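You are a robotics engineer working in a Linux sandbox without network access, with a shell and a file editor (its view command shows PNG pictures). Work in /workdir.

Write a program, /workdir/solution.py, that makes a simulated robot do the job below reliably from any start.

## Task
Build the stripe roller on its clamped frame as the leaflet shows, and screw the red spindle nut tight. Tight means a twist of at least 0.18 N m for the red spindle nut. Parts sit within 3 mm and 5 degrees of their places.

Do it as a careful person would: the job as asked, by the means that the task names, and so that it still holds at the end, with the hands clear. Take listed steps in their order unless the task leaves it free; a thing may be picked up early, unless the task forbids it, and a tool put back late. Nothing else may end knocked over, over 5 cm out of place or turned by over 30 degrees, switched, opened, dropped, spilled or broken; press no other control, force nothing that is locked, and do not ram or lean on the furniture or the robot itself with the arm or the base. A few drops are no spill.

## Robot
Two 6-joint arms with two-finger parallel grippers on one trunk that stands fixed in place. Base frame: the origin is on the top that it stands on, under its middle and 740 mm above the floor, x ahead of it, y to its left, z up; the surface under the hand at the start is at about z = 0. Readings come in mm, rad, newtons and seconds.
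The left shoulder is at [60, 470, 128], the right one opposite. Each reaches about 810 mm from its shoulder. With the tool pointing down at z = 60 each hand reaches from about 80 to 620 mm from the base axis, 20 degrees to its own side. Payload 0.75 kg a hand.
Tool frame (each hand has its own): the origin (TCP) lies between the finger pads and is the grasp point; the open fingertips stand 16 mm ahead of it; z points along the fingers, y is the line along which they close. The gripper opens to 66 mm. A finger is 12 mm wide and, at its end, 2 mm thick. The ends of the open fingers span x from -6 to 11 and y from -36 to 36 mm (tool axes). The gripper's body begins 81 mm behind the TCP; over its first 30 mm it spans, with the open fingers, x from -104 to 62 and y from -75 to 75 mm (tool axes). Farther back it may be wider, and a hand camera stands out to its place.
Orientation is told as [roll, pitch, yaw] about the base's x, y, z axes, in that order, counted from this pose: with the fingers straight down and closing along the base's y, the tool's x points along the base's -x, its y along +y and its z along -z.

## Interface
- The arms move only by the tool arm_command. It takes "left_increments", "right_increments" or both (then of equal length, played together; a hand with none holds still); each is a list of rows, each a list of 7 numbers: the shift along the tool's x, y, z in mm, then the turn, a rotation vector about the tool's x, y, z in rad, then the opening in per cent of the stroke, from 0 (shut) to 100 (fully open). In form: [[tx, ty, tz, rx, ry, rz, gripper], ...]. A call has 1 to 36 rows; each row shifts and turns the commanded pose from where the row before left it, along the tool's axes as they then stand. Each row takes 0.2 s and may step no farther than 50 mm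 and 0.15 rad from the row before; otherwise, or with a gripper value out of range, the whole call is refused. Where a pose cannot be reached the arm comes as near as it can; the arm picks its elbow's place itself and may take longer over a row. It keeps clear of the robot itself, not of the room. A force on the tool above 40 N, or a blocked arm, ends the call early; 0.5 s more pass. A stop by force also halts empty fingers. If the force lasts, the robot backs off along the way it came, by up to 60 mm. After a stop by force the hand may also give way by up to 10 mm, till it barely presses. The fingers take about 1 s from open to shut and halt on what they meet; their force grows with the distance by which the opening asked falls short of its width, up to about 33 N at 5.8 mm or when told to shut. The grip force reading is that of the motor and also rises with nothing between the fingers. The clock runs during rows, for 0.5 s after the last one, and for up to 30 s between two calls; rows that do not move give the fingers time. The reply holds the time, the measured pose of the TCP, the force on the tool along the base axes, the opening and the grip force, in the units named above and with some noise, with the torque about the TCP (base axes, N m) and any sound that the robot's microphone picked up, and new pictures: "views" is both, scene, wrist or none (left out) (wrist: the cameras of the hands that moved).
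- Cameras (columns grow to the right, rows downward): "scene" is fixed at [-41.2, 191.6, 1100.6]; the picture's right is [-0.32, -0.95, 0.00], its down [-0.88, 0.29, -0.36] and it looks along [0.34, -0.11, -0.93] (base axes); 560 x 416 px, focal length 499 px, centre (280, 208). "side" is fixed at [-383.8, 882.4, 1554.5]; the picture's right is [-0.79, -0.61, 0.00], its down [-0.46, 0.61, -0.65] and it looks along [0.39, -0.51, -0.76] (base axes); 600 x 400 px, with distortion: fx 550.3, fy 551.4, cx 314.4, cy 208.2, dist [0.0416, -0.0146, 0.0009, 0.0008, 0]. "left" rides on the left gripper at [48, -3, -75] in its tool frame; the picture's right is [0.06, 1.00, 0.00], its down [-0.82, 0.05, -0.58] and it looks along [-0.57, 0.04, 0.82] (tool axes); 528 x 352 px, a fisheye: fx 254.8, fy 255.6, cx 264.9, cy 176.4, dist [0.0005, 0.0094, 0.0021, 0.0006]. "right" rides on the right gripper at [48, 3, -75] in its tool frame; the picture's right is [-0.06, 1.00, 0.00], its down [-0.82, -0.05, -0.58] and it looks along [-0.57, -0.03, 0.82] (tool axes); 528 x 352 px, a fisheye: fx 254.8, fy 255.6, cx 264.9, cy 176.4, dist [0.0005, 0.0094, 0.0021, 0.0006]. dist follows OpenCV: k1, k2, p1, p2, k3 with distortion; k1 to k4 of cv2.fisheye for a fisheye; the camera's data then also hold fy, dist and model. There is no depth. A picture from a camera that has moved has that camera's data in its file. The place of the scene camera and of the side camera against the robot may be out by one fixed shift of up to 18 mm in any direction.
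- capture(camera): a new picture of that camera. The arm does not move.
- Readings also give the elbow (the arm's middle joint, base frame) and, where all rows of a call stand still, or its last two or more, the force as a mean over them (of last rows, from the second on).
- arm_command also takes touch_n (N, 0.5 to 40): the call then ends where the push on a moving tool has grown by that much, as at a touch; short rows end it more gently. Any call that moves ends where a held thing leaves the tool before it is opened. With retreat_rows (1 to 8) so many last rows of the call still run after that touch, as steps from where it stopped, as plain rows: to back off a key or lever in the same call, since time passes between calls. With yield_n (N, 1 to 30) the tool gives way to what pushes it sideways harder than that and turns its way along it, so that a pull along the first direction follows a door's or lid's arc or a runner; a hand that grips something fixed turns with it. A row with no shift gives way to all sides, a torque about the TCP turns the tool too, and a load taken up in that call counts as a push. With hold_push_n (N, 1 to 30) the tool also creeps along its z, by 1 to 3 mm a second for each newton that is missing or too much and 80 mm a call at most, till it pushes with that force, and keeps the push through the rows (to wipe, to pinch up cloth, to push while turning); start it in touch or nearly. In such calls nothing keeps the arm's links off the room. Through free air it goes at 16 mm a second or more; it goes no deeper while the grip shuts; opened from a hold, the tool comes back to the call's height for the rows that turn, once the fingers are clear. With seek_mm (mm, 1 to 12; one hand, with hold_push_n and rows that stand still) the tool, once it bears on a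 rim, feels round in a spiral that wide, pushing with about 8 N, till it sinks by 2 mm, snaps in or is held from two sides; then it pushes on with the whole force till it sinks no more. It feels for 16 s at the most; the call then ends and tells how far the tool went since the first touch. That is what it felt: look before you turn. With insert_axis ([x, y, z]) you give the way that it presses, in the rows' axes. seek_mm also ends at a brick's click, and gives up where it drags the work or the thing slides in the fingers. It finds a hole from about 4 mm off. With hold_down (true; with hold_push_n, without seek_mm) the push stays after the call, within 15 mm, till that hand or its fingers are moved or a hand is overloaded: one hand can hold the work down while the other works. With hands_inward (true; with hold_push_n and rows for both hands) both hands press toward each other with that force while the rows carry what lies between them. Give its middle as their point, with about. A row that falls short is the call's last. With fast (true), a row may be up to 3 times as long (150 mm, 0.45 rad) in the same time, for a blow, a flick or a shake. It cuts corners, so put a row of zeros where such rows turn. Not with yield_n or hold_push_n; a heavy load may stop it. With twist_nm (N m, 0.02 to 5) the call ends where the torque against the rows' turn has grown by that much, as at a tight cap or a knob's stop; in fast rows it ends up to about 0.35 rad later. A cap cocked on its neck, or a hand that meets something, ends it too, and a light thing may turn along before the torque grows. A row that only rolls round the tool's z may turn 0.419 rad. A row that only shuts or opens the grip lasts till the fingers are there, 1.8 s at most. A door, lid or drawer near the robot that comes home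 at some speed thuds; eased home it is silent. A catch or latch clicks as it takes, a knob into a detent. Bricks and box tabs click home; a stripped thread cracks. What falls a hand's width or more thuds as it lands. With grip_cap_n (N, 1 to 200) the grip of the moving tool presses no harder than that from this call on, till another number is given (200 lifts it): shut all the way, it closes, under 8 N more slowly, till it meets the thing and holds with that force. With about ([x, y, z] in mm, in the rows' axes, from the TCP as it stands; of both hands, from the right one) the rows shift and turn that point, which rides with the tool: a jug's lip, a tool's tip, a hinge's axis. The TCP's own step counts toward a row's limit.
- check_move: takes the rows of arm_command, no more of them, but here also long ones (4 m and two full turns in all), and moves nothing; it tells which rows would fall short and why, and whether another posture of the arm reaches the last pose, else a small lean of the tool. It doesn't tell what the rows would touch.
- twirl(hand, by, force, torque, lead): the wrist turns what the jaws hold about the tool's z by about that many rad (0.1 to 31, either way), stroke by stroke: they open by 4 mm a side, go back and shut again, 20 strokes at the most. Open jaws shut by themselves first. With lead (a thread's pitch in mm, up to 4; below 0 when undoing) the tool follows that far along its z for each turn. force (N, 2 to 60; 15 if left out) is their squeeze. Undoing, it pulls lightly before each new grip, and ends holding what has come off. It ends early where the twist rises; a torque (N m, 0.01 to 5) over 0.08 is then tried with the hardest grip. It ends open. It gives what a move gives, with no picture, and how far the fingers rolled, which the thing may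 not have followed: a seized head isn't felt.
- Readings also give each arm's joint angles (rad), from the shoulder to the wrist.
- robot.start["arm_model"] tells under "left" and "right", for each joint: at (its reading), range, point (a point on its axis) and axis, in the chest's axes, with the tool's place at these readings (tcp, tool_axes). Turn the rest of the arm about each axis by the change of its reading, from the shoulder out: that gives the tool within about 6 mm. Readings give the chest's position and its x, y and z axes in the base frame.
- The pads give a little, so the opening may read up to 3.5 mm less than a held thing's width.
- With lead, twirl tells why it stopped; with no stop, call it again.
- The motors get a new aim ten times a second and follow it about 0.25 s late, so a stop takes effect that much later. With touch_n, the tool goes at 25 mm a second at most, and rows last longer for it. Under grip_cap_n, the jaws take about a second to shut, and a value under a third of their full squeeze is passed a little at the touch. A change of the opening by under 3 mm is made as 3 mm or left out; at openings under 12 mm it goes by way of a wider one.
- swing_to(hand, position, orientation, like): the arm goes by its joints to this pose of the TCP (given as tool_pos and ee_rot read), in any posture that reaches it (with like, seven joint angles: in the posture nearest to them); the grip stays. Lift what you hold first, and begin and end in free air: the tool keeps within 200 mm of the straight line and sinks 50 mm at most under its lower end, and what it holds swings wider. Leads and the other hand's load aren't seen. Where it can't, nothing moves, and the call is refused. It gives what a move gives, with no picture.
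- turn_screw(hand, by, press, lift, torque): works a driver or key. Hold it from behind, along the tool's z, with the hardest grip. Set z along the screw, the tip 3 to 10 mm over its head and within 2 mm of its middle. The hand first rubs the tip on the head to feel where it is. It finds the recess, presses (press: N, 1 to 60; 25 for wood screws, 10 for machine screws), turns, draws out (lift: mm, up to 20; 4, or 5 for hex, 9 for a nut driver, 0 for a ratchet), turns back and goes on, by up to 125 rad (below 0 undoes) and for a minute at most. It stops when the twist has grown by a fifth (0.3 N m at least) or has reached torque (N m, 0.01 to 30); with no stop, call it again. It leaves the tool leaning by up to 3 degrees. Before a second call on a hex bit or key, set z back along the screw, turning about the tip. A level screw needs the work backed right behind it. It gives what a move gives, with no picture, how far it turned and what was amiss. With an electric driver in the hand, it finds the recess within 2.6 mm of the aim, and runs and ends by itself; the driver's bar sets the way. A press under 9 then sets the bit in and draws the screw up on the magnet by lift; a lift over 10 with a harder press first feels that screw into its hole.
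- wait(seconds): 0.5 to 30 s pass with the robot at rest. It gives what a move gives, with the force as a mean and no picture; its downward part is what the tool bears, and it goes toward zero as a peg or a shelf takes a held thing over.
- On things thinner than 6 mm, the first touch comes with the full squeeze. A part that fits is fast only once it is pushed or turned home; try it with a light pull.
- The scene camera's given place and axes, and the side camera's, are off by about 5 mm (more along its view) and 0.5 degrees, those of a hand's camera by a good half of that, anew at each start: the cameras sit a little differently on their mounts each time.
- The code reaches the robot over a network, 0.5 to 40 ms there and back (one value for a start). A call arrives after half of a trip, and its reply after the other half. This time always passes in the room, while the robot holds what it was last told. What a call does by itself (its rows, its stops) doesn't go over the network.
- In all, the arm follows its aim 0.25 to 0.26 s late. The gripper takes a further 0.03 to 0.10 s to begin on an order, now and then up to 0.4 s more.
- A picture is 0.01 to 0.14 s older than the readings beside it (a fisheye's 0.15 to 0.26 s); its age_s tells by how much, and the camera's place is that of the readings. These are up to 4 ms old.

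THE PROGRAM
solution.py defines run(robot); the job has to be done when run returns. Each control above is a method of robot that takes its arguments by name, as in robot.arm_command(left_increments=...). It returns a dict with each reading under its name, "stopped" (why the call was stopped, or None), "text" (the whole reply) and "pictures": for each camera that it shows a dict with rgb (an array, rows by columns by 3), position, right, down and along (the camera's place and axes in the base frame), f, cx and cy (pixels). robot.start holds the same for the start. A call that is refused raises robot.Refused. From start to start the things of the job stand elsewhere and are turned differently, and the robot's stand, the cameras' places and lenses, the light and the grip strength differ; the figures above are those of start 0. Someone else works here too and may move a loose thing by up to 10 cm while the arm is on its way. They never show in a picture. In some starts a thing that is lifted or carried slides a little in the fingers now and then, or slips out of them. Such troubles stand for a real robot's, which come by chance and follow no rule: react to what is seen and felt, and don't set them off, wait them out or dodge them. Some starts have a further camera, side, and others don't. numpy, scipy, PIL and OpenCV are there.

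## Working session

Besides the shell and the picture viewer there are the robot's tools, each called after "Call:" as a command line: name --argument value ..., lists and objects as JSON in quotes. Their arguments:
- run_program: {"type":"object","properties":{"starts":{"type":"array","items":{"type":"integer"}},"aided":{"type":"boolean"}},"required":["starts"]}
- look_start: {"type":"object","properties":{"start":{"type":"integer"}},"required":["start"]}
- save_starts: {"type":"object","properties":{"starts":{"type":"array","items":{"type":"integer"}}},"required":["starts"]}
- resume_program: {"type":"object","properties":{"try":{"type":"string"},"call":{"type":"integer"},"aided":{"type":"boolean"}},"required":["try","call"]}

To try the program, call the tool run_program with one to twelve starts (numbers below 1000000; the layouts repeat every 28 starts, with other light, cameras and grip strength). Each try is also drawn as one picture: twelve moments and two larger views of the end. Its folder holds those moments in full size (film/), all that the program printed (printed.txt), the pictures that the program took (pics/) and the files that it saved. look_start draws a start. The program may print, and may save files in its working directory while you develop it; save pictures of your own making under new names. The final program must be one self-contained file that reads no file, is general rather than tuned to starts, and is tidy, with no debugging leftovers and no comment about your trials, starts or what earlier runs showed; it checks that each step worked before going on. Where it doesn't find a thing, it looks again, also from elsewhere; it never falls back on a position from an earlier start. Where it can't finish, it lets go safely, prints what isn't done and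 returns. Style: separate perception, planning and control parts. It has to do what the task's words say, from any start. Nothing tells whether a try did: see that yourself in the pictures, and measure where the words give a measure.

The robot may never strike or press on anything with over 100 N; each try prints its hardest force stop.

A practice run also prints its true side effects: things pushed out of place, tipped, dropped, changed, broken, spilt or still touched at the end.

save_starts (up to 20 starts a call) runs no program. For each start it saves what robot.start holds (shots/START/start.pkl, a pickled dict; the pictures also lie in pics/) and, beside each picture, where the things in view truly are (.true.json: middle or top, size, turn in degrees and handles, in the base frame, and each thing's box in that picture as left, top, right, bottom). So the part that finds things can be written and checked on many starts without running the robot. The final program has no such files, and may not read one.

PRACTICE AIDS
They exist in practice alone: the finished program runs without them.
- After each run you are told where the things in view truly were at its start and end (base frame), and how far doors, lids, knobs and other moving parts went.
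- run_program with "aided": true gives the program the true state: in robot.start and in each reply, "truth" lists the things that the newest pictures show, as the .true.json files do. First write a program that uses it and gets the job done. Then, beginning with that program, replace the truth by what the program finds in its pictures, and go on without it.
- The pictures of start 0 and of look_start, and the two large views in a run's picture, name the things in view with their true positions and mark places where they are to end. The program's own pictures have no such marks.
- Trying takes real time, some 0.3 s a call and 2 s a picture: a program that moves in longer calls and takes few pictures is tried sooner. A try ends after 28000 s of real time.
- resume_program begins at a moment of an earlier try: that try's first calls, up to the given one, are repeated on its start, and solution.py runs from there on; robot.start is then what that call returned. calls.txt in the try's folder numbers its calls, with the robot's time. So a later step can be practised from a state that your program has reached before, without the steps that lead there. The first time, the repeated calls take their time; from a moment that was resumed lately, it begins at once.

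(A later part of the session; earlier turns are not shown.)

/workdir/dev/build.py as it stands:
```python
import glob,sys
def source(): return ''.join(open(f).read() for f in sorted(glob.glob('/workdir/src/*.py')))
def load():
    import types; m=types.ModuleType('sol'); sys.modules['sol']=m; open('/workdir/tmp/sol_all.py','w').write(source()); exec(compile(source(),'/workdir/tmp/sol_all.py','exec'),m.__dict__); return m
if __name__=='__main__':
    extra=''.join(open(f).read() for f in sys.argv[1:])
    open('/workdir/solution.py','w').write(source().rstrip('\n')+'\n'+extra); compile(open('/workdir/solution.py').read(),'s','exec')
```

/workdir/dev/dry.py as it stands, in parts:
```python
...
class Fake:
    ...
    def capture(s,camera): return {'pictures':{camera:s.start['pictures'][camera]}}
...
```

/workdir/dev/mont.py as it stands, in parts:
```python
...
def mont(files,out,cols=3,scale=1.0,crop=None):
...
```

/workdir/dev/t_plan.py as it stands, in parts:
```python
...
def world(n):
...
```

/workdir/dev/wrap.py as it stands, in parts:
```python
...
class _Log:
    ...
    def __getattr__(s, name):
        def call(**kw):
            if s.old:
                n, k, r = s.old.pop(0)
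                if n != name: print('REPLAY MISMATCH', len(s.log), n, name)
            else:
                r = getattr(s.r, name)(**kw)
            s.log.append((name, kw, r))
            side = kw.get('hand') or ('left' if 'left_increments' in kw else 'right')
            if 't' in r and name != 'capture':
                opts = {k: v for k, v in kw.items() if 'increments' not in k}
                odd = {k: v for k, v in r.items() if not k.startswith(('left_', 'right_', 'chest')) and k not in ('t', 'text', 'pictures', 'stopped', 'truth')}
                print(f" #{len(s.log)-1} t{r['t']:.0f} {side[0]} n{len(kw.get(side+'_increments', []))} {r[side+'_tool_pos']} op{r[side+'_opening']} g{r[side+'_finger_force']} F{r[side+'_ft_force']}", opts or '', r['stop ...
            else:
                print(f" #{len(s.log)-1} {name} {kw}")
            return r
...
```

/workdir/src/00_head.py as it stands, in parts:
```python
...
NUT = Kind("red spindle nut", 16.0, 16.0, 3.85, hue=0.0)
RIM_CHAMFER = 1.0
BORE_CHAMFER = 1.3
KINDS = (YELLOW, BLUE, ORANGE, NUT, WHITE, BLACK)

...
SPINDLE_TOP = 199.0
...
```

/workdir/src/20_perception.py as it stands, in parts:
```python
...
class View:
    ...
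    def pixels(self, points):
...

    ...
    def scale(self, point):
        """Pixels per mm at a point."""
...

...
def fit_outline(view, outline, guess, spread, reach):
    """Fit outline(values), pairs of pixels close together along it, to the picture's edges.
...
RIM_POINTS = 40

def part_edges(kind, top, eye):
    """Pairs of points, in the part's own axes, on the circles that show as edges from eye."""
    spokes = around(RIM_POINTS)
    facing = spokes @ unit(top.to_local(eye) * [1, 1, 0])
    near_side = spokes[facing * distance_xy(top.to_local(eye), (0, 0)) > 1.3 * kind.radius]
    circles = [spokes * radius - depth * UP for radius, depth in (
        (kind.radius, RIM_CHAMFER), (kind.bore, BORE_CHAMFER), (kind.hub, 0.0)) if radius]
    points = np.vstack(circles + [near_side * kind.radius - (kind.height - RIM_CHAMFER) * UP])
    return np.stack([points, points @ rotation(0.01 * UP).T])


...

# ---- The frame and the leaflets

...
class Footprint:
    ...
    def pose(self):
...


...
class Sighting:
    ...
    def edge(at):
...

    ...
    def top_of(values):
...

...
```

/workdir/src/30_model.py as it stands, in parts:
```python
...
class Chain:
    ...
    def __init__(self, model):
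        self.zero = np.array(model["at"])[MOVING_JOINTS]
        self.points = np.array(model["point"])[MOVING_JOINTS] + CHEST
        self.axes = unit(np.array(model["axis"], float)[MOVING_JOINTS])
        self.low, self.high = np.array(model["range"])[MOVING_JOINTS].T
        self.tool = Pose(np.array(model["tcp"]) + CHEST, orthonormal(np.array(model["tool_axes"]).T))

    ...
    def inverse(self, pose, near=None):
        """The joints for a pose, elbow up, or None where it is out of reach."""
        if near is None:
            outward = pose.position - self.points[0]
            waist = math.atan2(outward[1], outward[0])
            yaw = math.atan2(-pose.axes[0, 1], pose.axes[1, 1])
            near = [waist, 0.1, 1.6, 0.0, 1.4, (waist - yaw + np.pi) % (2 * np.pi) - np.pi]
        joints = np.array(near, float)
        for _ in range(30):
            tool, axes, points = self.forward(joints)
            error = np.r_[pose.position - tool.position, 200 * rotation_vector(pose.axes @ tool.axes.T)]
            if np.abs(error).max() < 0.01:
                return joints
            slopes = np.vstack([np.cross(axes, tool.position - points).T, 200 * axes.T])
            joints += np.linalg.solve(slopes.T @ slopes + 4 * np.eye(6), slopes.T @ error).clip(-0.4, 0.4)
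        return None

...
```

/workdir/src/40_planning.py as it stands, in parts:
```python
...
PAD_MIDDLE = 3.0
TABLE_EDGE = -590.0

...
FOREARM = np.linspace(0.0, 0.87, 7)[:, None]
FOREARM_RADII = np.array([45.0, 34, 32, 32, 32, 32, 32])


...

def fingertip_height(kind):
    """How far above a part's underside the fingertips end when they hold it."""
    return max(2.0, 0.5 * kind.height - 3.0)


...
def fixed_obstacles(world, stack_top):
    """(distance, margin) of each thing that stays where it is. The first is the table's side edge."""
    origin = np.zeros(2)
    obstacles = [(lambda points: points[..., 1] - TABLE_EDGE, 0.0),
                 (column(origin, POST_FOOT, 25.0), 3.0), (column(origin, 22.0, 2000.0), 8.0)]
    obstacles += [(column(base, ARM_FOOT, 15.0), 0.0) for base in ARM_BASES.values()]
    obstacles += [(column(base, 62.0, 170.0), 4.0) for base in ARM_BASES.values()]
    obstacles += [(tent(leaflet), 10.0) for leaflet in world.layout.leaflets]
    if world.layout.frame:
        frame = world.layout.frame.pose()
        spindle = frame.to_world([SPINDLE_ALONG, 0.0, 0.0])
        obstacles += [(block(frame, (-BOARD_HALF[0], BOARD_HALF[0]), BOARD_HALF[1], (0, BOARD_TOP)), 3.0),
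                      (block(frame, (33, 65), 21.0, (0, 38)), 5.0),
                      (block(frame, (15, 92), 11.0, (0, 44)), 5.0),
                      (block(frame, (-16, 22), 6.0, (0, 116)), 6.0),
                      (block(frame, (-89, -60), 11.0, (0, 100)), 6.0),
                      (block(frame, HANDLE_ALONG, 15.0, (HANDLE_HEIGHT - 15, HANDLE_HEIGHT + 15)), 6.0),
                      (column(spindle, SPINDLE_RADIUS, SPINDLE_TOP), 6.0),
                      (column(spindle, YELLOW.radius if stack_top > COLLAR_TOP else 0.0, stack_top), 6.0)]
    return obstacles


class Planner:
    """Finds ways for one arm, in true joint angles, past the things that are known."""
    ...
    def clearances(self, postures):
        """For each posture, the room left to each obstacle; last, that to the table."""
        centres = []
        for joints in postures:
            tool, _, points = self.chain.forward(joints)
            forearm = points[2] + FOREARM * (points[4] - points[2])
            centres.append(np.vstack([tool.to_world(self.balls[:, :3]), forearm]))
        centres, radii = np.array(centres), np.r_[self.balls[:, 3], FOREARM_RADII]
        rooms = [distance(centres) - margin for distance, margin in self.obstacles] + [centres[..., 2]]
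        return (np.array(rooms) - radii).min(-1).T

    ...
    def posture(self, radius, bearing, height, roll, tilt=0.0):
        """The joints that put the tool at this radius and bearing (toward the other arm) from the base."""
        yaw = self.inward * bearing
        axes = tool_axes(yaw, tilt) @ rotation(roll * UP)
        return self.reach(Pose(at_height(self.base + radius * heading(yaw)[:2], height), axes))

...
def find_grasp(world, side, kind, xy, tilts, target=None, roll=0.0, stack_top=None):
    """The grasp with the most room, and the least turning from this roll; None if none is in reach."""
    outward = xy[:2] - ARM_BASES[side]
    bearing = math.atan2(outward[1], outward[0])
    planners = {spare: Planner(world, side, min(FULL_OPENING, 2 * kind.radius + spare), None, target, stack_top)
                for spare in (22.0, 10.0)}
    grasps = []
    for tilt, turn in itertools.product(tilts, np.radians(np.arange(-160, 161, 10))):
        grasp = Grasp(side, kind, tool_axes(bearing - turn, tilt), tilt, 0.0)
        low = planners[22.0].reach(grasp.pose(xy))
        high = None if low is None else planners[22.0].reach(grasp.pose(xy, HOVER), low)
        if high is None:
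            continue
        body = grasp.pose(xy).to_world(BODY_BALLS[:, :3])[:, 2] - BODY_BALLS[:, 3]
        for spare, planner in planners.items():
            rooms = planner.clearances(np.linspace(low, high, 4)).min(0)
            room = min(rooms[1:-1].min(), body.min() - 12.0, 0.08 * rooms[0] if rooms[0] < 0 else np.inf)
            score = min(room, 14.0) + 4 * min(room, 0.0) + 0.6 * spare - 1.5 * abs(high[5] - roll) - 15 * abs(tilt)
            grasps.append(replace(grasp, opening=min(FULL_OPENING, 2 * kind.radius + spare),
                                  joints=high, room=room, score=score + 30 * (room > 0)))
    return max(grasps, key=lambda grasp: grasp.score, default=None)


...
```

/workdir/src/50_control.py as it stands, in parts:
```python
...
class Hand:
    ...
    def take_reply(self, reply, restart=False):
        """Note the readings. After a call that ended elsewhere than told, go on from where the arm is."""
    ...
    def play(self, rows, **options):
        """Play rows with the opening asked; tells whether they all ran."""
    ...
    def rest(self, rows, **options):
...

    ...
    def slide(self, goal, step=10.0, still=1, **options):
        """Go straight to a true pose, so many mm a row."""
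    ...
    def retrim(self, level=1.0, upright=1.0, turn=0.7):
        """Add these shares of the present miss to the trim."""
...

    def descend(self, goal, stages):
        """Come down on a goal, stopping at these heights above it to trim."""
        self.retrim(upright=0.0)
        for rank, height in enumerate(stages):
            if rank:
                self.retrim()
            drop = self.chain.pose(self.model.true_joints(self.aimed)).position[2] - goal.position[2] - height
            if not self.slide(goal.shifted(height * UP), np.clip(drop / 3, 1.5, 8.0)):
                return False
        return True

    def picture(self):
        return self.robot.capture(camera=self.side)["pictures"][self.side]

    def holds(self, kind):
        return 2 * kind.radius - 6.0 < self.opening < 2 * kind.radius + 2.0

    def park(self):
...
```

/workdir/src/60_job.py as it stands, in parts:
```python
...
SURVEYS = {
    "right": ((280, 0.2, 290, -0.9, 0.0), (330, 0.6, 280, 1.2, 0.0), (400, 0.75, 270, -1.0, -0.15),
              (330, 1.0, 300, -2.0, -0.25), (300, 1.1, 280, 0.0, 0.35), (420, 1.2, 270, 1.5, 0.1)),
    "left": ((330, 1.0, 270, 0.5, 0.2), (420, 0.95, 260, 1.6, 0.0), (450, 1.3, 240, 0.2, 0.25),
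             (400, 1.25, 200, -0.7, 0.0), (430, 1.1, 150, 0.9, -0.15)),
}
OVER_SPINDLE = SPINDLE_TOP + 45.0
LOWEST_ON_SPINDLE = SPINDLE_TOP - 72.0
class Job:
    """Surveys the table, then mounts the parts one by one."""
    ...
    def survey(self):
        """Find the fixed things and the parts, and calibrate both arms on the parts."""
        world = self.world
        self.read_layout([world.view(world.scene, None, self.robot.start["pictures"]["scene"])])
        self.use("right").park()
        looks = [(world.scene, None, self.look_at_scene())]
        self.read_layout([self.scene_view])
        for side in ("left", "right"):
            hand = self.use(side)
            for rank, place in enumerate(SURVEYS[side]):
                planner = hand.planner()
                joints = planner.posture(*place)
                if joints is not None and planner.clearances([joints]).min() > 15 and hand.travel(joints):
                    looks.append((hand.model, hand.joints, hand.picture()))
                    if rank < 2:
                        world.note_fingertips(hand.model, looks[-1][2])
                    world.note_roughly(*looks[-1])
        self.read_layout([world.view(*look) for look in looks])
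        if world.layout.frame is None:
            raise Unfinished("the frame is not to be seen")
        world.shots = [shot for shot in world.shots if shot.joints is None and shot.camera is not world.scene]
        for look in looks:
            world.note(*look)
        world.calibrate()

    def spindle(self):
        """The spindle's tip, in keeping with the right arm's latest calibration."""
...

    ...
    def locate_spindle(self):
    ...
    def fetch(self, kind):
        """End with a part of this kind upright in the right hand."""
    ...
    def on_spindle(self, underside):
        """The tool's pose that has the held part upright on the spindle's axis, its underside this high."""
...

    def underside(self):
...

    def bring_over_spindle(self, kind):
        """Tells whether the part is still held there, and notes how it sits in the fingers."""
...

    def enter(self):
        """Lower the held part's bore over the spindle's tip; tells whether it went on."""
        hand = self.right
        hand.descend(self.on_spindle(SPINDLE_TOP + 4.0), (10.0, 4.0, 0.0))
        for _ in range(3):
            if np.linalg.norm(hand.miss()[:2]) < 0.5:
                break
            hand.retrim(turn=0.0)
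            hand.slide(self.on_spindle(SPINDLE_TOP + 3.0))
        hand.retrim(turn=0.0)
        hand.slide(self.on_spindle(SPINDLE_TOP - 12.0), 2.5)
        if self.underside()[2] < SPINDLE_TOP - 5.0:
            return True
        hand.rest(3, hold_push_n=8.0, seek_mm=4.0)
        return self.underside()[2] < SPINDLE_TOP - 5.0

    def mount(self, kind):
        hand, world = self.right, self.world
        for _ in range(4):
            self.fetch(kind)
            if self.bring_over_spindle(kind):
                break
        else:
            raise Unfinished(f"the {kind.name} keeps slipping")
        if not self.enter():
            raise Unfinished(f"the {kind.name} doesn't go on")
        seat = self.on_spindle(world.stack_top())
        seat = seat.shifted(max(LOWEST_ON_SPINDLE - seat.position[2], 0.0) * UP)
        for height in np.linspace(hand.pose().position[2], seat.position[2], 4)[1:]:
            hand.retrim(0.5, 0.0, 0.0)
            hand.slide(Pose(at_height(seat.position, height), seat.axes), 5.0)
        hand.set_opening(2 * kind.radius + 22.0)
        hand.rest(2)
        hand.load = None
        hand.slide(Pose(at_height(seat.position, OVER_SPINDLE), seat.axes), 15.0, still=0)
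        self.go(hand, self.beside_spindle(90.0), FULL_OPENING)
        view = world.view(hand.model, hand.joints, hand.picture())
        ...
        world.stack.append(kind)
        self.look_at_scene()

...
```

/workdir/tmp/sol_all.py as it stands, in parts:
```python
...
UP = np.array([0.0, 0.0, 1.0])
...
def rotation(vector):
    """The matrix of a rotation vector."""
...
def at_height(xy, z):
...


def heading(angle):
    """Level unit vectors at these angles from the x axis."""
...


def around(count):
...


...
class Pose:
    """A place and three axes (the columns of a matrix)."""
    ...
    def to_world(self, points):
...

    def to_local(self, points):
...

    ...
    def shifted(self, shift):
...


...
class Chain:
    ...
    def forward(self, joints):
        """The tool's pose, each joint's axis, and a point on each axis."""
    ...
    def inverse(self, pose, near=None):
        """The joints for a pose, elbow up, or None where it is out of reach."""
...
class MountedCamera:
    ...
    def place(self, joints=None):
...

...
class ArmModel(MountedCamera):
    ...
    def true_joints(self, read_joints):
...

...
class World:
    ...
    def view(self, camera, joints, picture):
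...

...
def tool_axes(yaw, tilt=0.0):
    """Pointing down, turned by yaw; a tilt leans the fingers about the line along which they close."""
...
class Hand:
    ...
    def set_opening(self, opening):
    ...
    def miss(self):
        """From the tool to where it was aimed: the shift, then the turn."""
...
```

View /workdir/tmp/m.png

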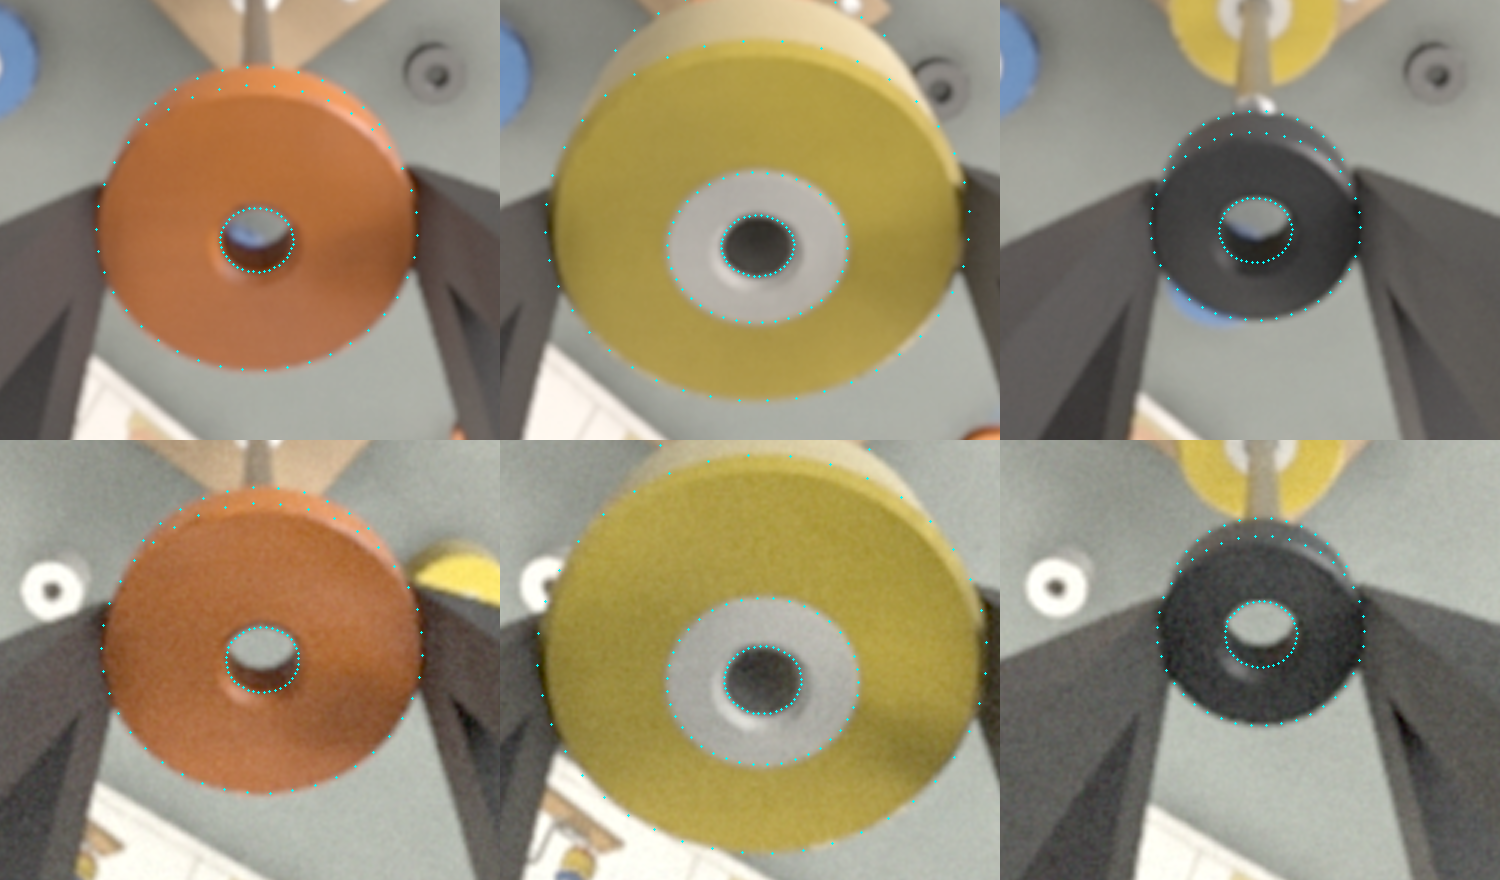

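```bash
cd /workdir; python3 - <<'E'
def sub(p,*pairs):
    s=open(p).read()
    for a,b in pairs:
        assert a in s,(p,a); s=s.replace(a,b)
    open(p,'w').write(s)
open('dev/ed.py','w').write('''def sub(p,*pairs):
    p='/workdir/'+p; s=open(p).read()
    for a,b in pairs:
        assert s.count(a)==1,(p,a,s.count(a)); s=s.replace(a,b)
    open(p,'w').write(s)
def between(p,a,b,new):
    p='/workdir/'+p; s=open(p).read(); i=s.index(a); j=s.index(b,i) if b else len(s)
    open(p,'w').write(s[:i]+new+s[j:])
''')
import sys; sys.path.insert(0,'dev'); from ed import *
sub('src/00_head.py',('RIM_CHAMFER = 1.0\nBORE_CHAMFER = 1.3\n','CHAMFER = 1.3\n'))
between('src/20_perception.py','def part_edges','# ---- The frame and the leaflets','''def part_edges(kind, top, eye, close_up):
    """Pairs of points, in the part's own axes, on the circles that show as edges from eye.

    Close up, the near side of the upper rim shows as two edges, and the lower rim takes its place.
    """
    spokes = around(RIM_POINTS)
    eye = top.to_local(eye)
    near_side = spokes @ eye > 1.3 * kind.radius
    upper, lower = (spokes * kind.radius - depth * UP for depth in (CHAMFER, kind.height - CHAMFER))
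    circles = [np.where(near_side[:, None] & close_up, lower, upper), spokes * kind.bore - CHAMFER * UP]
    circles += [spokes * kind.hub] * bool(kind.hub) + [lower[near_side]] * (not close_up)
    points = np.vstack(circles)
    return np.stack([points, points @ rotation(0.01 * UP).T])


def fit_part(view, kind, top_of, guess, spread, reach):
    """Fit a part whose top face has the pose top_of(values); gives that pose and a quality."""
    top = top_of(np.asarray(guess, float))
    edges = part_edges(kind, top, view.place.position, view.scale(top.position) > 2.2)
    fit = fit_outline(view, lambda values: view.pixels(top_of(values).to_world(edges)),
                      guess, spread, reach)
    rim, bore = fit.support[:2 * RIM_POINTS].reshape(2, -1).mean(1).clip(0, 1)
    return top_of(fit.values), math.sqrt(rim * min(rim, bore + 0.15))


''')
sub('src/40_planning.py',
('TABLE_EDGE = -590.0','TABLE_EDGE = 590.0'),
('''FOREARM_RADII = np.array([45.0, 34, 32, 32, 32, 32, 32])
''','''ARM_RADII = np.array([30.0, 30, 45, 34, 32, 32, 32, 32, 32])
ELBOW_OFFSET = 0.197
'''),
('''def fingertip_height''','''def arm_balls(axes, points):
    """The middles of balls on the upper arm's corner, which lies behind the elbow, and on the forearm."""
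    corner = points[1] + rotation(-ELBOW_OFFSET * axes[1]) @ (points[2] - points[1]) * math.cos(ELBOW_OFFSET)
    return np.vstack([corner - 30.0 * axes[1], corner + 30.0 * axes[1], points[2] + FOREARM * (points[4] - points[2])])


def fingertip_height'''),
('''            tool, _, points = self.chain.forward(joints)
            forearm = points[2] + FOREARM * (points[4] - points[2])
            centres.append(np.vstack([tool.to_world(self.balls[:, :3]), forearm]))
''','''            tool, axes, points = self.chain.forward(joints)
            centres.append(np.vstack([tool.to_world(self.balls[:, :3]), arm_balls(axes, points)]))
'''),
('self.balls[:, 3], FOREARM_RADII]','self.balls[:, 3], ARM_RADII]'),
('(lambda points: points[..., 1] - TABLE_EDGE, 0.0)','(lambda points: TABLE_EDGE - np.abs(points[..., 1]), 0.0)'),
("The first is the table's side edge.","First come the table's sides."),
('0.08 * rooms[0]','0.2 * rooms[0]'),
('return max(2.0, 0.5 * kind.height - 3.0)','return max(2.0, 0.5 * kind.height - 5.0)'),
)
between('src/50_control.py','    def descend','    def picture','''    def descend(self, goal, stages):
        """Come down on a goal by way of these heights above it, trimming at each.

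        The command never goes back up, since a joint that turns back first has its friction to undo.
        """
        self.retrim(upright=0.0)
        for rank, height in enumerate(stages):
            drop = self.pose().position[2] - goal.position[2] - height
            if rank and drop < 0.5:
                continue
            if rank:
                self.retrim()
            if not self.slide(goal.shifted(height * UP), np.clip(drop / 3, 1.5, 8.0)):
                return False
        return True

''')
sub('src/60_job.py',('(300, 1.1, 280, 0.0, 0.35)','(370, 1.1, 260, 0.0, 0.25)'),('(330, 1.0, 300, -2.0, -0.25)','(330, 1.0, 290, -2.0, -0.25)'),
('planner.clearances([joints]).min() > 15','planner.clearances([joints]).min() > 10'),
('OVER_SPINDLE = SPINDLE_TOP + 45.0','OVER_SPINDLE = SPINDLE_TOP + 55.0'))
between('src/60_job.py','    def enter','    def mount','''    def enter(self):
        """Lower the held part's bore over the spindle's tip; tells whether it went on."""
        hand = self.right
        hand.descend(self.on_spindle(SPINDLE_TOP), (20.0, 12.0, 7.0, 3.0))
        hand.retrim(turn=0.0)
        hand.slide(self.on_spindle(SPINDLE_TOP - 14.0), 2.5)
        if self.underside()[2] < SPINDLE_TOP - 8.0:
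            return True
        hand.rest(3, hold_push_n=6.0, seek_mm=4.0)
        return self.underside()[2] < SPINDLE_TOP - 8.0

''')
sub('dev/wrap.py',("if not k.startswith(('left_', 'right_', 'chest'))","if not k.startswith(('left_', 'right_', 'chest', 'stopped', 'stops so', 'hardest')) and 'joints allow' not in k"),
("F{r[side+'_ft_force']}\"","F{r[side+'_ft_force']} Tz{r[side+'_wrist_torque'][2]}\""),
("""                print(f" #{len(s.log)-1} {name} {kw}")""","""                print(f" #{len(s.log)-1} pic {kw.get('camera')}")"""))
E
cat > dev/x2.py <<'E'
def _nut(self, tag):
    r = self.robot.capture(camera='right')
    print('NUT', tag, [(t['centre'], t['yaw'], t['tilt']) for t in r.get('truth', []) if 'nut' in t['name']], 'roll', self.right.joints[5].round(2))
def _build(self):
    self.survey(); self.locate_spindle()
    hand = self.right
    self.fetch(NUT); self.bring_over_spindle(NUT)
    hand.descend(self.on_spindle(SPINDLE_TOP), (20.0, 12.0, 7.0, 3.0))
    hand.retrim(turn=0.0)
    hand.slide(self.on_spindle(SPINDLE_TOP - 8.0), 2.0); print(self.underside() - self.spindle()); _nut(self, 'down')
    hand.rest(3, hold_push_n=5.0, seek_mm=3.0); print(hand.reply['text'][-300:], self.underside() - self.spindle()); _nut(self, 'seek')
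    hand.play([[0, 0, 0, 0, 0, 0.14]] * 18, hold_push_n=5.0, about=[float(self.held.position[0]), 0., 0.]); print(self.underside() - self.spindle()); _nut(self, 'roll')
    for k in range(5):
        r = self.robot.twirl(hand='right', by=12.5, force=15, torque=0.25, lead=1.25); hand.take_reply(r, True)
        print(r['text'][r['text'].index('right_elbow'):]); _nut(self, 'twirl')
Job.build = _build
E
python3 dev/build.py dev/wrap.py dev/x2.py; cat > tmp/c5.py <<'E'
import sys; sys.path.insert(0,'/workdir/dev'); from t_plan import *
w=world(0); p=S.Planner(w,'right'); q=np.array([1.105, -0.379, 1.829, -0.012, 1.37, -0.035]); print(S.arm_balls(*p.chain.forward(q)[1:])[:3], p.clearances([q])[0,0])
for side in S.SURVEYS:
    p=S.Planner(w,side)
    for pl in S.SURVEYS[side]+(S.PARKED,):
        j=p.posture(*pl); print(side,pl,None if j is None else (p.clearances([j]).min().round(),p.clearances([j]).argmin(),j[4].round(2)))
E
python3 tmp/c5.py
```

```text
[[  36.86 -582.94  406.56]
 [ -16.75 -555.99  406.56]
 [  35.02 -519.79  428.77]] -22.937535690117556
right (280, 0.2, 290, -0.9, 0.0) (np.float64(46.0), np.int64(0), np.float64(1.76))
right (330, 0.6, 280, 1.2, 0.0) (np.float64(51.0), np.int64(0), np.float64(1.73))
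right (400, 0.75, 270, -1.0, -0.15) (np.float64(90.0), np.int64(15), np.float64(1.94))
right (330, 1.0, 290, -2.0, -0.25) (np.float64(96.0), np.int64(0), np.float64(2.03))
right (370, 1.1, 260, 0.0, 0.25) (np.float64(42.0), np.int64(0), np.float64(1.39))
right (420, 1.2, 270, 1.5, 0.1) (np.float64(122.0), np.int64(0), np.float64(1.65))
right (250.0, 0.0, 300.0, 0.0) (np.float64(42.0), np.int64(0), np.float64(1.8))
left (330, 1.0, 270, 0.5, 0.2) (np.float64(18.0), np.int64(0), np.float64(1.48))
left (420, 0.95, 260, 1.6, 0.0) None
left (450, 1.3, 240, 0.2, 0.25) (np.float64(75.0), np.int64(2), np.float64(1.38))
left (400, 1.25, 200, -0.7, 0.0) (np.float64(102.0), np.int64(2), np.float64(1.51))
left (430, 1.1, 150, 0.9, -0.15) None
left (250.0, 0.0, 300.0, 0.0) (np.float64(42.0), np.int64(0), np.float64(1.8))
```

```bash
cd /workdir; cat > tmp/c5.py <<'E'
import sys; sys.path.insert(0,'/workdir/dev'); from t_plan import *
w=world(0); p=S.Planner(w,'left'); print(p.chain.low,p.chain.high,p.chain.zero); print(w.arms['right'].chain.low,w.arms['right'].chain.high)
for radius,bearing,height,roll,tilt in ((420, 0.95, 260, 1.6, 0.0),(430, 1.1, 150, 0.9, -0.15),(430, 1.1, 150, 0.5, -0.15)):
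    yaw=-bearing; axes=S.tool_axes(yaw,tilt)@S.rotation(roll*S.UP)
    print(p.chain.inverse(S.Pose(S.at_height(p.base+radius*S.heading(yaw)[:2],height),axes)))
E
python3 tmp/c5.py
```

```text
[-3.05 -1.82  0.03 -3.05 -1.83 -3.05] [3.05 1.22 3.11 3.05 2.2  3.05] [ 0.   -0.33  1.59 -0.    1.9  -0.  ]
[-3.05 -1.82  0.03 -3.05 -1.83 -3.05] [3.05 1.22 3.11 3.05 2.2  3.05]
[ 0.95  0.22  1.17 -0.    1.75  4.68]
[ 1.1   0.36  1.34 -0.    1.59  5.38]
[ 1.1   0.36  1.34 -0.    1.59 -0.5 ]
```

```bash
cd /workdir; python3 - <<'E'
import sys; sys.path.insert(0,'dev'); from ed import *
sub('src/30_model.py',("            near = [waist, 0.1, 1.6, 0.0, 1.4, (waist - yaw + np.pi) % (2 * np.pi) - np.pi]\n","            roll = (waist - yaw + np.pi) % (2 * np.pi) - np.pi\n            near = [self.mirror * waist, 0.1, 1.6, 0.0, 1.4, self.mirror * roll]\n"),
("        self.low, self.high =","        self.mirror = np.sign(self.axes[0, 2])\n        self.low, self.high ="))
sub('src/40_planning.py',("rotation(roll * UP)","rotation(self.chain.mirror * roll * UP)"))
between('src/60_job.py','    "left": ((','}\n','''    "left": ((350, 1.0, 270, -0.5, 0.2), (420, 0.95, 260, -1.6, 0.0), (450, 1.3, 240, -0.2, 0.25),
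             (400, 1.25, 200, 0.7, 0.0), (430, 1.1, 150, -0.9, -0.15)),
''')
E
cat > tmp/c5.py <<'E'
import sys; sys.path.insert(0,'/workdir/dev'); from t_plan import *
w=world(0); p=S.Planner(w,'left')
for pl in S.SURVEYS['left']: j=p.posture(*pl); print(pl,j,p.clearances([j]).min())
E
python3 tmp/c5.py; python3 dev/build.py dev/wrap.py dev/x2.py
```

```text
(350, 1.0, 270, -0.5, 0.2) [ 1.   -0.16  1.62 -0.    1.48 -0.5 ] 34.23140748773301
(420, 0.95, 260, -1.6, 0.0) [ 0.95  0.22  1.17 -0.    1.75 -1.6 ] 126.38075460471043
(450, 1.3, 240, -0.2, 0.25) [ 1.3   0.14  1.37 -0.    1.38 -0.2 ] 74.50463344784731
(400, 1.25, 200, 0.7, 0.0) [1.25 0.14 1.49 0.   1.51 0.7 ] 101.76134523577696
(430, 1.1, 150, -0.9, -0.15) [ 1.1   0.36  1.34 -0.    1.59 -0.9 ] 111.60858128246714
```

Call:
run_program --starts '[19]' --aided true

```text
start 19: the program ran to its end; ended at 364 s after 63 calls; force stops 0; side effects: none; picture: runs/012_start19/film.png
truly, at the start (base frame, mm): orange end disc middle [176.0, -76.0, 5.0], turned 49.0 degrees; wide yellow ring middle [341.0, -15.0, 13.0], turned 144.0 degrees; short black spacer middle [191.0, -303.0, 5.0], turned 35.0 degrees; narrow blue ring middle [440.0, -360.0, 7.0], turned 146.0 degrees; long white spacer middle [434.0, -250.0, 10.0], turned -42.0 degrees; narrow blue ring middle [226.0, -214.0, 7.0], turned 14.0 degrees; short black spacer middle [227.0, 60.0, 5.0], turned -99.0 degrees; wide yellow ring middle [333.0, -109.0, 13.0], turned -62.0 degrees; orange end disc middle [200.0, -388.0, 5.0], turned 125.0 degrees; red spindle nut middle [413.0, -460.0, 8.0], turned 140.0 degrees; stencil frame middle [313.0, 410.0, 22.0], turned -90.0 degrees; blue clamp bar middle [227.0, 410.0, 6.0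], turned -90.0 degrees; letter stencil middle [435.0, 479.0, 8.0], turned -92.0 degrees; blank stencil middle [432.0, 410.0, 8.0], turned -89.0 degrees; letter stencil middle [432.0, 548.0, 8.0], turned -88.0 degrees; letter stencil middle [435.0, 341.0, 8.0], turned -88.0 degrees
truly, at the end (base frame, mm): orange end disc middle [176.0, -76.0, 5.0], turned 49.0 degrees; wide yellow ring middle [341.0, -15.0, 13.0], turned 144.0 degrees; short black spacer middle [191.0, -303.0, 5.0], turned 35.0 degrees; narrow blue ring middle [440.0, -360.0, 7.0], turned 146.0 degrees; long white spacer middle [434.0, -250.0, 10.0], turned -42.0 degrees; narrow blue ring middle [226.0, -214.0, 7.0], turned 14.0 degrees; short black spacer middle [227.0, 60.0, 5.0], turned -99.0 degrees; wide yellow ring middle [333.0, -109.0, 13.0], turned -62.0 degrees; orange end disc middle [200.0, -388.0, 5.0], turned 125.0 degrees; red spindle nut middle [325.0, -225.0, 188.0], turned -177.0 degrees; stripe roller leaflet middle [613.0, -232.0, 133.0], turned -89.0 degrees; stencil frame middle [313.0, 410.0, 22.0], turned -90.0 degrees; blue clamp bar middle [227.0, 410.0, 6.0], turned -90.0 degrees; letter stencil middle [435.0, 479.0, 8.0], turned -92.0 degrees; blank stencil middle [432.0, 410.0, 8.0], turned -89.0 degrees; letter stencil middle [432.0, 548.0, 8.0], turned -88.0 degrees
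715, 0.0, 0.0]}  
[ -0.26  -0.81 -16.32]
 #53 pic right
NUT roll [([325.0, -225.0, 195.0], 33.0, 0)] roll 2.5
 #54 t186 r n0 [327.2, -232.9, 188.0] op66.0 g0.0 F[0.5, -0.1, -0.7] Tz0.01 {'hand': 'right', 'by': 12.5, 'force': 15, 'torque': 0.25, 'lead': 1.25}  {'fingers rolled': 12.497, 'strokes': 5}
right_elbow: [103.0, -433.0, 429.0]
chest position: [0.1, 0.0, 127.9]
chest axes: [[1.0, 0.0, 0.0], [0.0, 1.0, 0.0], [0.0, 0.0, 1.0]]
fingers rolled: 12.497
strokes: 5
 #55 pic right
NUT twirl [([325.0, -225.0, 192.0], 39.0, 0)] roll 2.38
 #56 t252 r n0 [326.9, -232.1, 180.8] op66.0 g0.0 F[-0.4, -0.7, -0.3] Tz-0.01 {'hand': 'right', 'by': 12.5, 'force': 15, 'torque': 0.25, 'lead': 1.25}  {'fingers rolled': 12.497, 'strokes': 5}
right_elbow: [103.0, -432.0, 428.1]
chest position: [0.1, 0.0, 127.9]
chest axes: [[1.0, 0.0, 0.0], [0.0, 1.0, 0.0], [0.0, 0.0, 1.0]]
fingers rolled: 12.497
strokes: 5
 #57 pic right
NUT twirl [([325.0, -225.0, 190.0], 39.0, 0)] roll 2.42
 #58 t316 r n0 [326.8, -231.9, 170.3] op65.6 g0.0 F[3.9, 3.5, 1.3] Tz-0.04 {'hand': 'right', 'by': 12.5, 'force': 15, 'torque': 0.25, 'lead': 1.25}  {'fingers rolled': 9.599, 'strokes': 4}
right_elbow: [102.9, -433.1, 428.9]
chest position: [0.1, 0.0, 127.9]
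chest axes: [[1.0, 0.0, 0.0], [0.0, 1.0, 0.0], [0.0, 0.0, 1.0]]
fingers rolled: 9.599
strokes: 4
 #59 pic right
NUT twirl [([325.0, -225.0, 188.0], -148.0, 0)] roll 2.58
 #60 t349 r n0 [328.4, -228.5, 169.5] op57.8 g0.1 F[-0.2, -1.3, 0.4] Tz-0.02 {'hand': 'right', 'by': 12.5, 'force': 15, 'torque': 0.25, 'lead': 1.25} the twist at the wrist rose to the torque asked for {'fingers rolled': 1.117, 'strokes': 2}
right_elbow: [103.9, -432.0, 428.2]
chest position: [0.1, 0.0, 127.9]
chest axes: [[1.0, 0.0, 0.0], [0.0, 1.0, 0.0], [0.0, 0.0, 1.0]]
fingers rolled: 1.117
strokes: 2
stopped: the twist at the wrist rose to the torque asked for
 #61 pic right
NUT twirl [([325.0, -225.0, 188.0], 180.0, 0)] roll -0.13
 #62 t364 r n0 [328.6, -228.7, 169.1] op37.1 g0.0 F[-0.5, 1.7, 0.0] Tz0.0 {'hand': 'right', 'by': 12.5, 'force': 15, 'torque': 0.25, 'lead': 1.25} the twist at the wrist rose to the torque asked for {'fingers rolled': 0.279, 'strokes': 2}
right_elbow: [103.9, -432.0, 428.2]
chest position: [0.1, 0.0, 127.9]
chest axes: [[1.0, 0.0, 0.0], [0.0, 1.0, 0.0], [0.0, 0.0, 1.0]]
fingers rolled: 0.279
strokes: 2
stopped: the twist at the wrist rose to the torque asked for
 #63 pic right
NUT twirl [([325.0, -225.0, 188.0], -177.0, 0)] roll 0.21
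real 426 cpu 32
```

```bash
cd /workdir; grep -A32 "choose ==" runs/012_start19/printed.txt | cut -c1-330; grep -A4 " survey" runs/012_start19/printed.txt | cut -c1-330; python3 - <<'E'
import sys,pickle; sys.path.insert(0,'dev'); from mont import mont
L=pickle.load(open('runs/012_start19/log.pkl','rb'))
ims=[r['pictures']['right']['rgb'] for n,k,r in L[40:] if n=='capture' and k['camera']=='right']
mont(ims[-9:],'tmp/m.png',5,1.2,(130,60,400,300))
E
```

```text
    choose == red spindle nut [ 423.36 -456.34   16.  ] right tilt 0.0 room 14.9 open 54.0
 #33 t84 r n17 [415.4, -461.8, 63.3] op66.0 g0.1 F[1.5, 0.2, 2.7] Tz-0.02   
 #34 t86 r n2 [415.5, -461.8, 63.0] op54.1 g0.0 F[1.0, 0.0, 3.3] Tz-0.01   
 #35 pic right
 #36 t87 r n4 [412.6, -458.9, 39.5] op54.1 g0.1 F[1.1, -0.2, 2.9] Tz-0.01   
    slide miss [ 0.64 -1.07 -1.94] [-0.18 -0.23  0.07] trim [-2.51  0.6   0.  ] z 38.9
 #37 t89 r n5 [412.9, -459.5, 26.8] op54.1 g0.1 F[0.8, -1.1, 3.4] Tz-0.05   
    slide miss [ 0.39 -0.49 -0.2 ] [-0.09  0.28  0.06] trim [-1.87 -0.46 -1.94] z 26.3
 #38 t90 r n4 [412.1, -459.5, 19.0] op54.1 g0.0 F[0.0, -0.1, 2.0] Tz-0.03   
    slide miss [ 1.22 -0.5   0.62] [-0.08 -0.3   0.05] trim [-1.48 -0.95 -2.15] z 18.3
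 #39 t91 r n2 [412.0, -459.6, 18.8] op29.9 g29.8 F[-0.3, 0.0, 4.2] Tz-0.03   
 #40 t92 r n2 [412.1, -459.6, 18.8] op29.9 g30.3 F[-2.0, -0.3, 5.2] Tz-0.05   
 #41 t94 r n5 [406.8, -458.2, 50.7] op29.9 g29.8 F[0.2, -0.5, -5.3] Tz-0.04   
    slide miss [ 6.35 -1.72 10.76] [ 0.11 -1.47 -0.15] trim [-1.48 -0.95 -2.15] z 49.9
 #42 t98 r n16 [328.8, -231.8, 251.8] op29.9 g29.9 F[5.5, 6.3, 3.8] Tz0.0   
 #43 pic right
    find_held expected [-1.23  0.    2.12] [ 0.29 -0.02] got [-3.82 -0.11  5.23] [-2.2  -0.02] q0.70
 #44 t99 r n5 [325.3, -232.8, 237.3] op29.9 g30.1 F[6.2, 5.5, 2.6] Tz-0.01   
    slide miss [-0.81 -0.86  2.51] [ 0.37 -0.33  0.12] trim [-1.21  0.73  0.  ] z 237.5
 #45 t101 r n5 [323.6, -233.9, 230.5] op29.9 g29.6 F[5.9, 4.1, 3.0] Tz0.01   
    slide miss [0.88 0.23 1.31] [ 0.09 -0.04  0.05] trim [-2.02 -0.13  2.51] z 230.8
 #46 t102 r n4 [324.1, -233.4, 229.0] op29.9 g30.3 F[4.0, 4.5, 2.5] Tz0.0   
    slide miss [ 0.38 -0.27 -2.19] [-0.14  0.21  0.05] trim [-1.14  0.1   3.82] z 229.3
 #47 t104 r n4 [324.4, -233.0, 223.4] op29.9 g30.2 F[4.3, 3.0, 3.3] Tz0.01   
    slide miss [ 0.08 -0.67 -0.59] [-0.22  0.3   0.04] trim [-0.76 -0.17  1.63] z 223.7
 #48 t106 r n7 [324.8, -233.0, 215.9] op29.9 g30.0 F[5.0, 4.7, 7.2] Tz-0.01   
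    slide miss [-0.33 -0.68 -4.09] [-0.72  0.84 -0.14] trim [-0.68 -0.84  1.04] z 216.4
[ 0.61  0.96 -3.63]
 #49 pic right
NUT down [([324.0, -226.0, 206.0], 180.0, 4)] roll -0.02
 #50 t110 r n3 [325.6, -232.1, 205.5] op29.9 g30.2 F[-1.3, -0.3, 0.2] Tz0.01 {'hold_push_n': 5.0, 'seek_mm': 3.0} stopped in row 3 (right hand): it sank and bears again, or is held from two sides; the commanded pose is now the measured one {'the right tool went since the first touch': [0.9, 0.8, -10.1]}
[2.967, -2.967]
the right tool went since the first touch: [0.9, 0.8, -10.1]
    survey Layout(frame=Footprint(middle=array([ 332.86, -301.29]), yaw=np.float64(1.5815219817002264)), leaflets=[Footprint(middle=array([ 527.84, -226.  ]), yaw=np.float64(0.026179938779914945)), Footprint(middle=array([516. , 416.5]), yaw=np.float64(0.0))])
yellow[345.2  -9.9]q0.99 yellow[ 338.6 -104.5]q0.98 blue[ 232.9 -211.3]q0.95 orange[ 208.7 -386. ]q0.98 orange[180.3 -73.9]q0.98 blue[ 448.5 -355. ]q0.89 white[ 442.2 -244.6]q0.99 red[ 423.4 -456.3]q0.93 black[230.4  63. ]q0.92 black[ 198.5 -301.4]q0.78
 left [ 1.33 -0.83  0.89] [ 0.15  0.05 -0.03 -0.36 -1.1   0.06 -0.5   0.22  2.87  0.    2.55  1.15  0.14  1.81 -0.  ]
 right [-2.66 -1.2  -2.36] [ 0.09  0.16  0.16  0.95  0.11 -0.29 -0.45 -2.66  1.2   0.   -0.02  0.28  0.29  0.68  0.  ]
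    keep_spindle [ 332.  -220.8    0. ]
```

View /workdir/tmp/m.png

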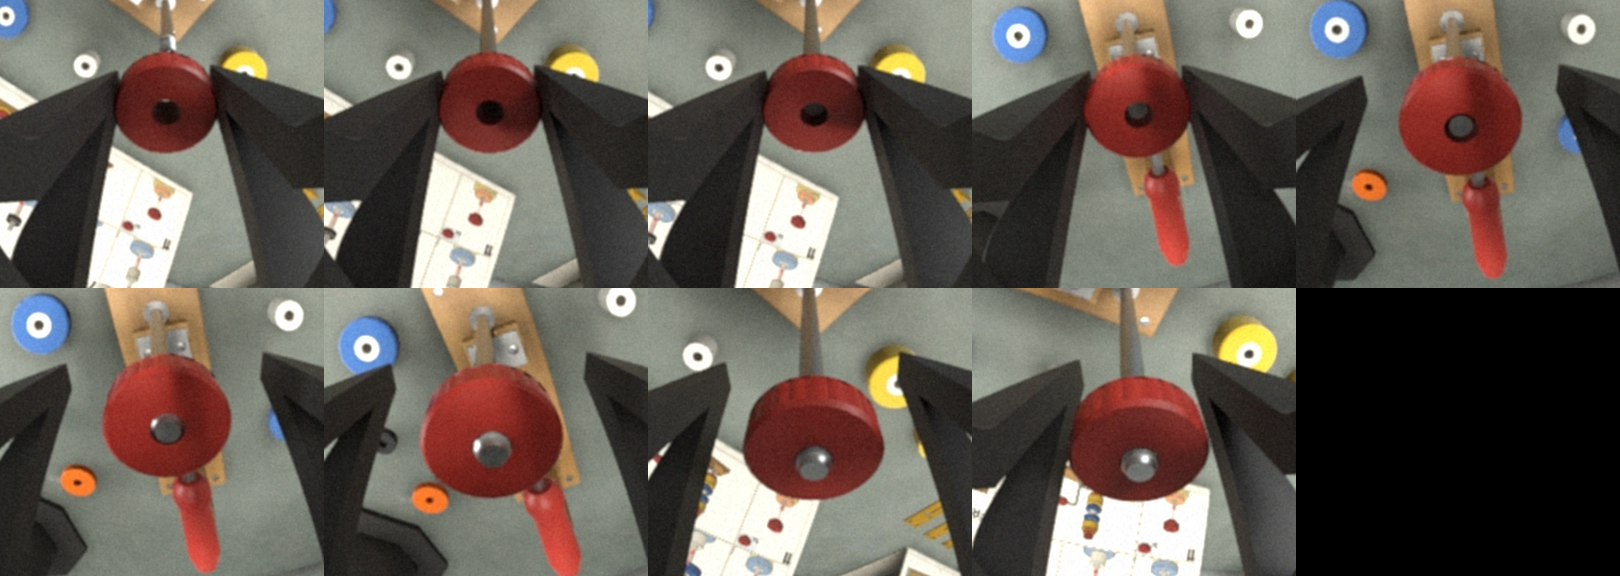

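```bash
cd /workdir; sed -n '50,53p' runs/012_start19/calls.txt; grep -E "^ #52" runs/012_start19/printed.txt | cut -c1-300; cat > dev/x2.py <<'E'
REPLAY = ('/workdir/runs/012_start19/log.pkl', 52)
def _nut(self, tag):
    r = self.robot.capture(camera='right')
    print('NUT', tag, [(t['centre'], t['yaw'], t['tilt']) for t in r.get('truth', []) if 'nut' in t['name']], 'roll', self.right.joints[5].round(2))
def _build(self):
    self.survey(); self.locate_spindle()
    hand = self.right
    self.fetch(NUT); self.bring_over_spindle(NUT)
    hand.descend(self.on_spindle(SPINDLE_TOP), (20.0, 12.0, 7.0, 3.0))
    hand.retrim(turn=0.0)
    hand.slide(self.on_spindle(SPINDLE_TOP - 8.0), 2.0); print(self.underside() - self.spindle()); _nut(self, 'down')
    hand.rest(3, hold_push_n=5.0, seek_mm=3.0); _nut(self, 'seek')
    hand.play([[0, 0, 0, 0, 0, 0.14]] * 18, hold_push_n=5.0, about=[float(self.held.position[0]), 0., 0.]); print(self.underside() - self.spindle())
    centre = at_height(self.underside(), 201.0)
    def roll(by, step, **o):
        n = math.ceil(abs(by) / step)
        hand.command = Pose(hand.command.position, hand.command.axes @ rotation(by * UP)); hand.aimed = hand.aimed + [0, 0, 0, 0, 0, by]
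        return hand.play([[0, 0, 0, 0, 0, by / n]] * n + [[0] * 6], **o)
    for k in range(8):
        hand.set_opening(42.0)
        roll(-2.75 - hand.aimed[5], 0.41)
        axes = hand.chain.pose(hand.model.true_joints(hand.aimed)).axes
        goal = Pose(centre, rotation(np.cross(axes[:, 2], -UP)) @ axes)
        hand.slide(goal); hand.retrim(); hand.slide(goal)
        hand.set_opening(0.0)
        ok = roll(5.5, 0.41 if k < 4 else 0.2, twist_nm=0.1)
        print('stroke', k, ok, 'roll', hand.joints[5], 'miss', hand.miss(), hand.pose().position - centre)
        if not ok: break
    _nut(self, 'snug')
    hand.set_opening(42.0); roll(-2.0 - hand.aimed[5], 0.41); hand.set_opening(0.0)
    for k in range(14):
        roll(0.1, 0.05); print('   wind', k, hand.aimed[5].round(3), hand.joints[5].round(3), hand.reply['right_wrist_torque'])
        if k % 4 == 3: _nut(self, 'wind')
    hand.set_opening(50.0); _nut(self, 'end')
Job.build = _build
E
python3 dev/build.py dev/wrap.py dev/x2.py
```

```text
50 110.5 s arm_command
51 110.5 s capture
52 114.6 s arm_command
53 114.6 s capture
 #52 t115 r n18 [326.9, -229.9, 203.4] op29.9 g30.2 F[-10.9, -10.9, 8.2] Tz0.01 {'hold_push_n': 5.0, 'about': [-3.8210608799840715, 0.0, 0.0]}  
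```

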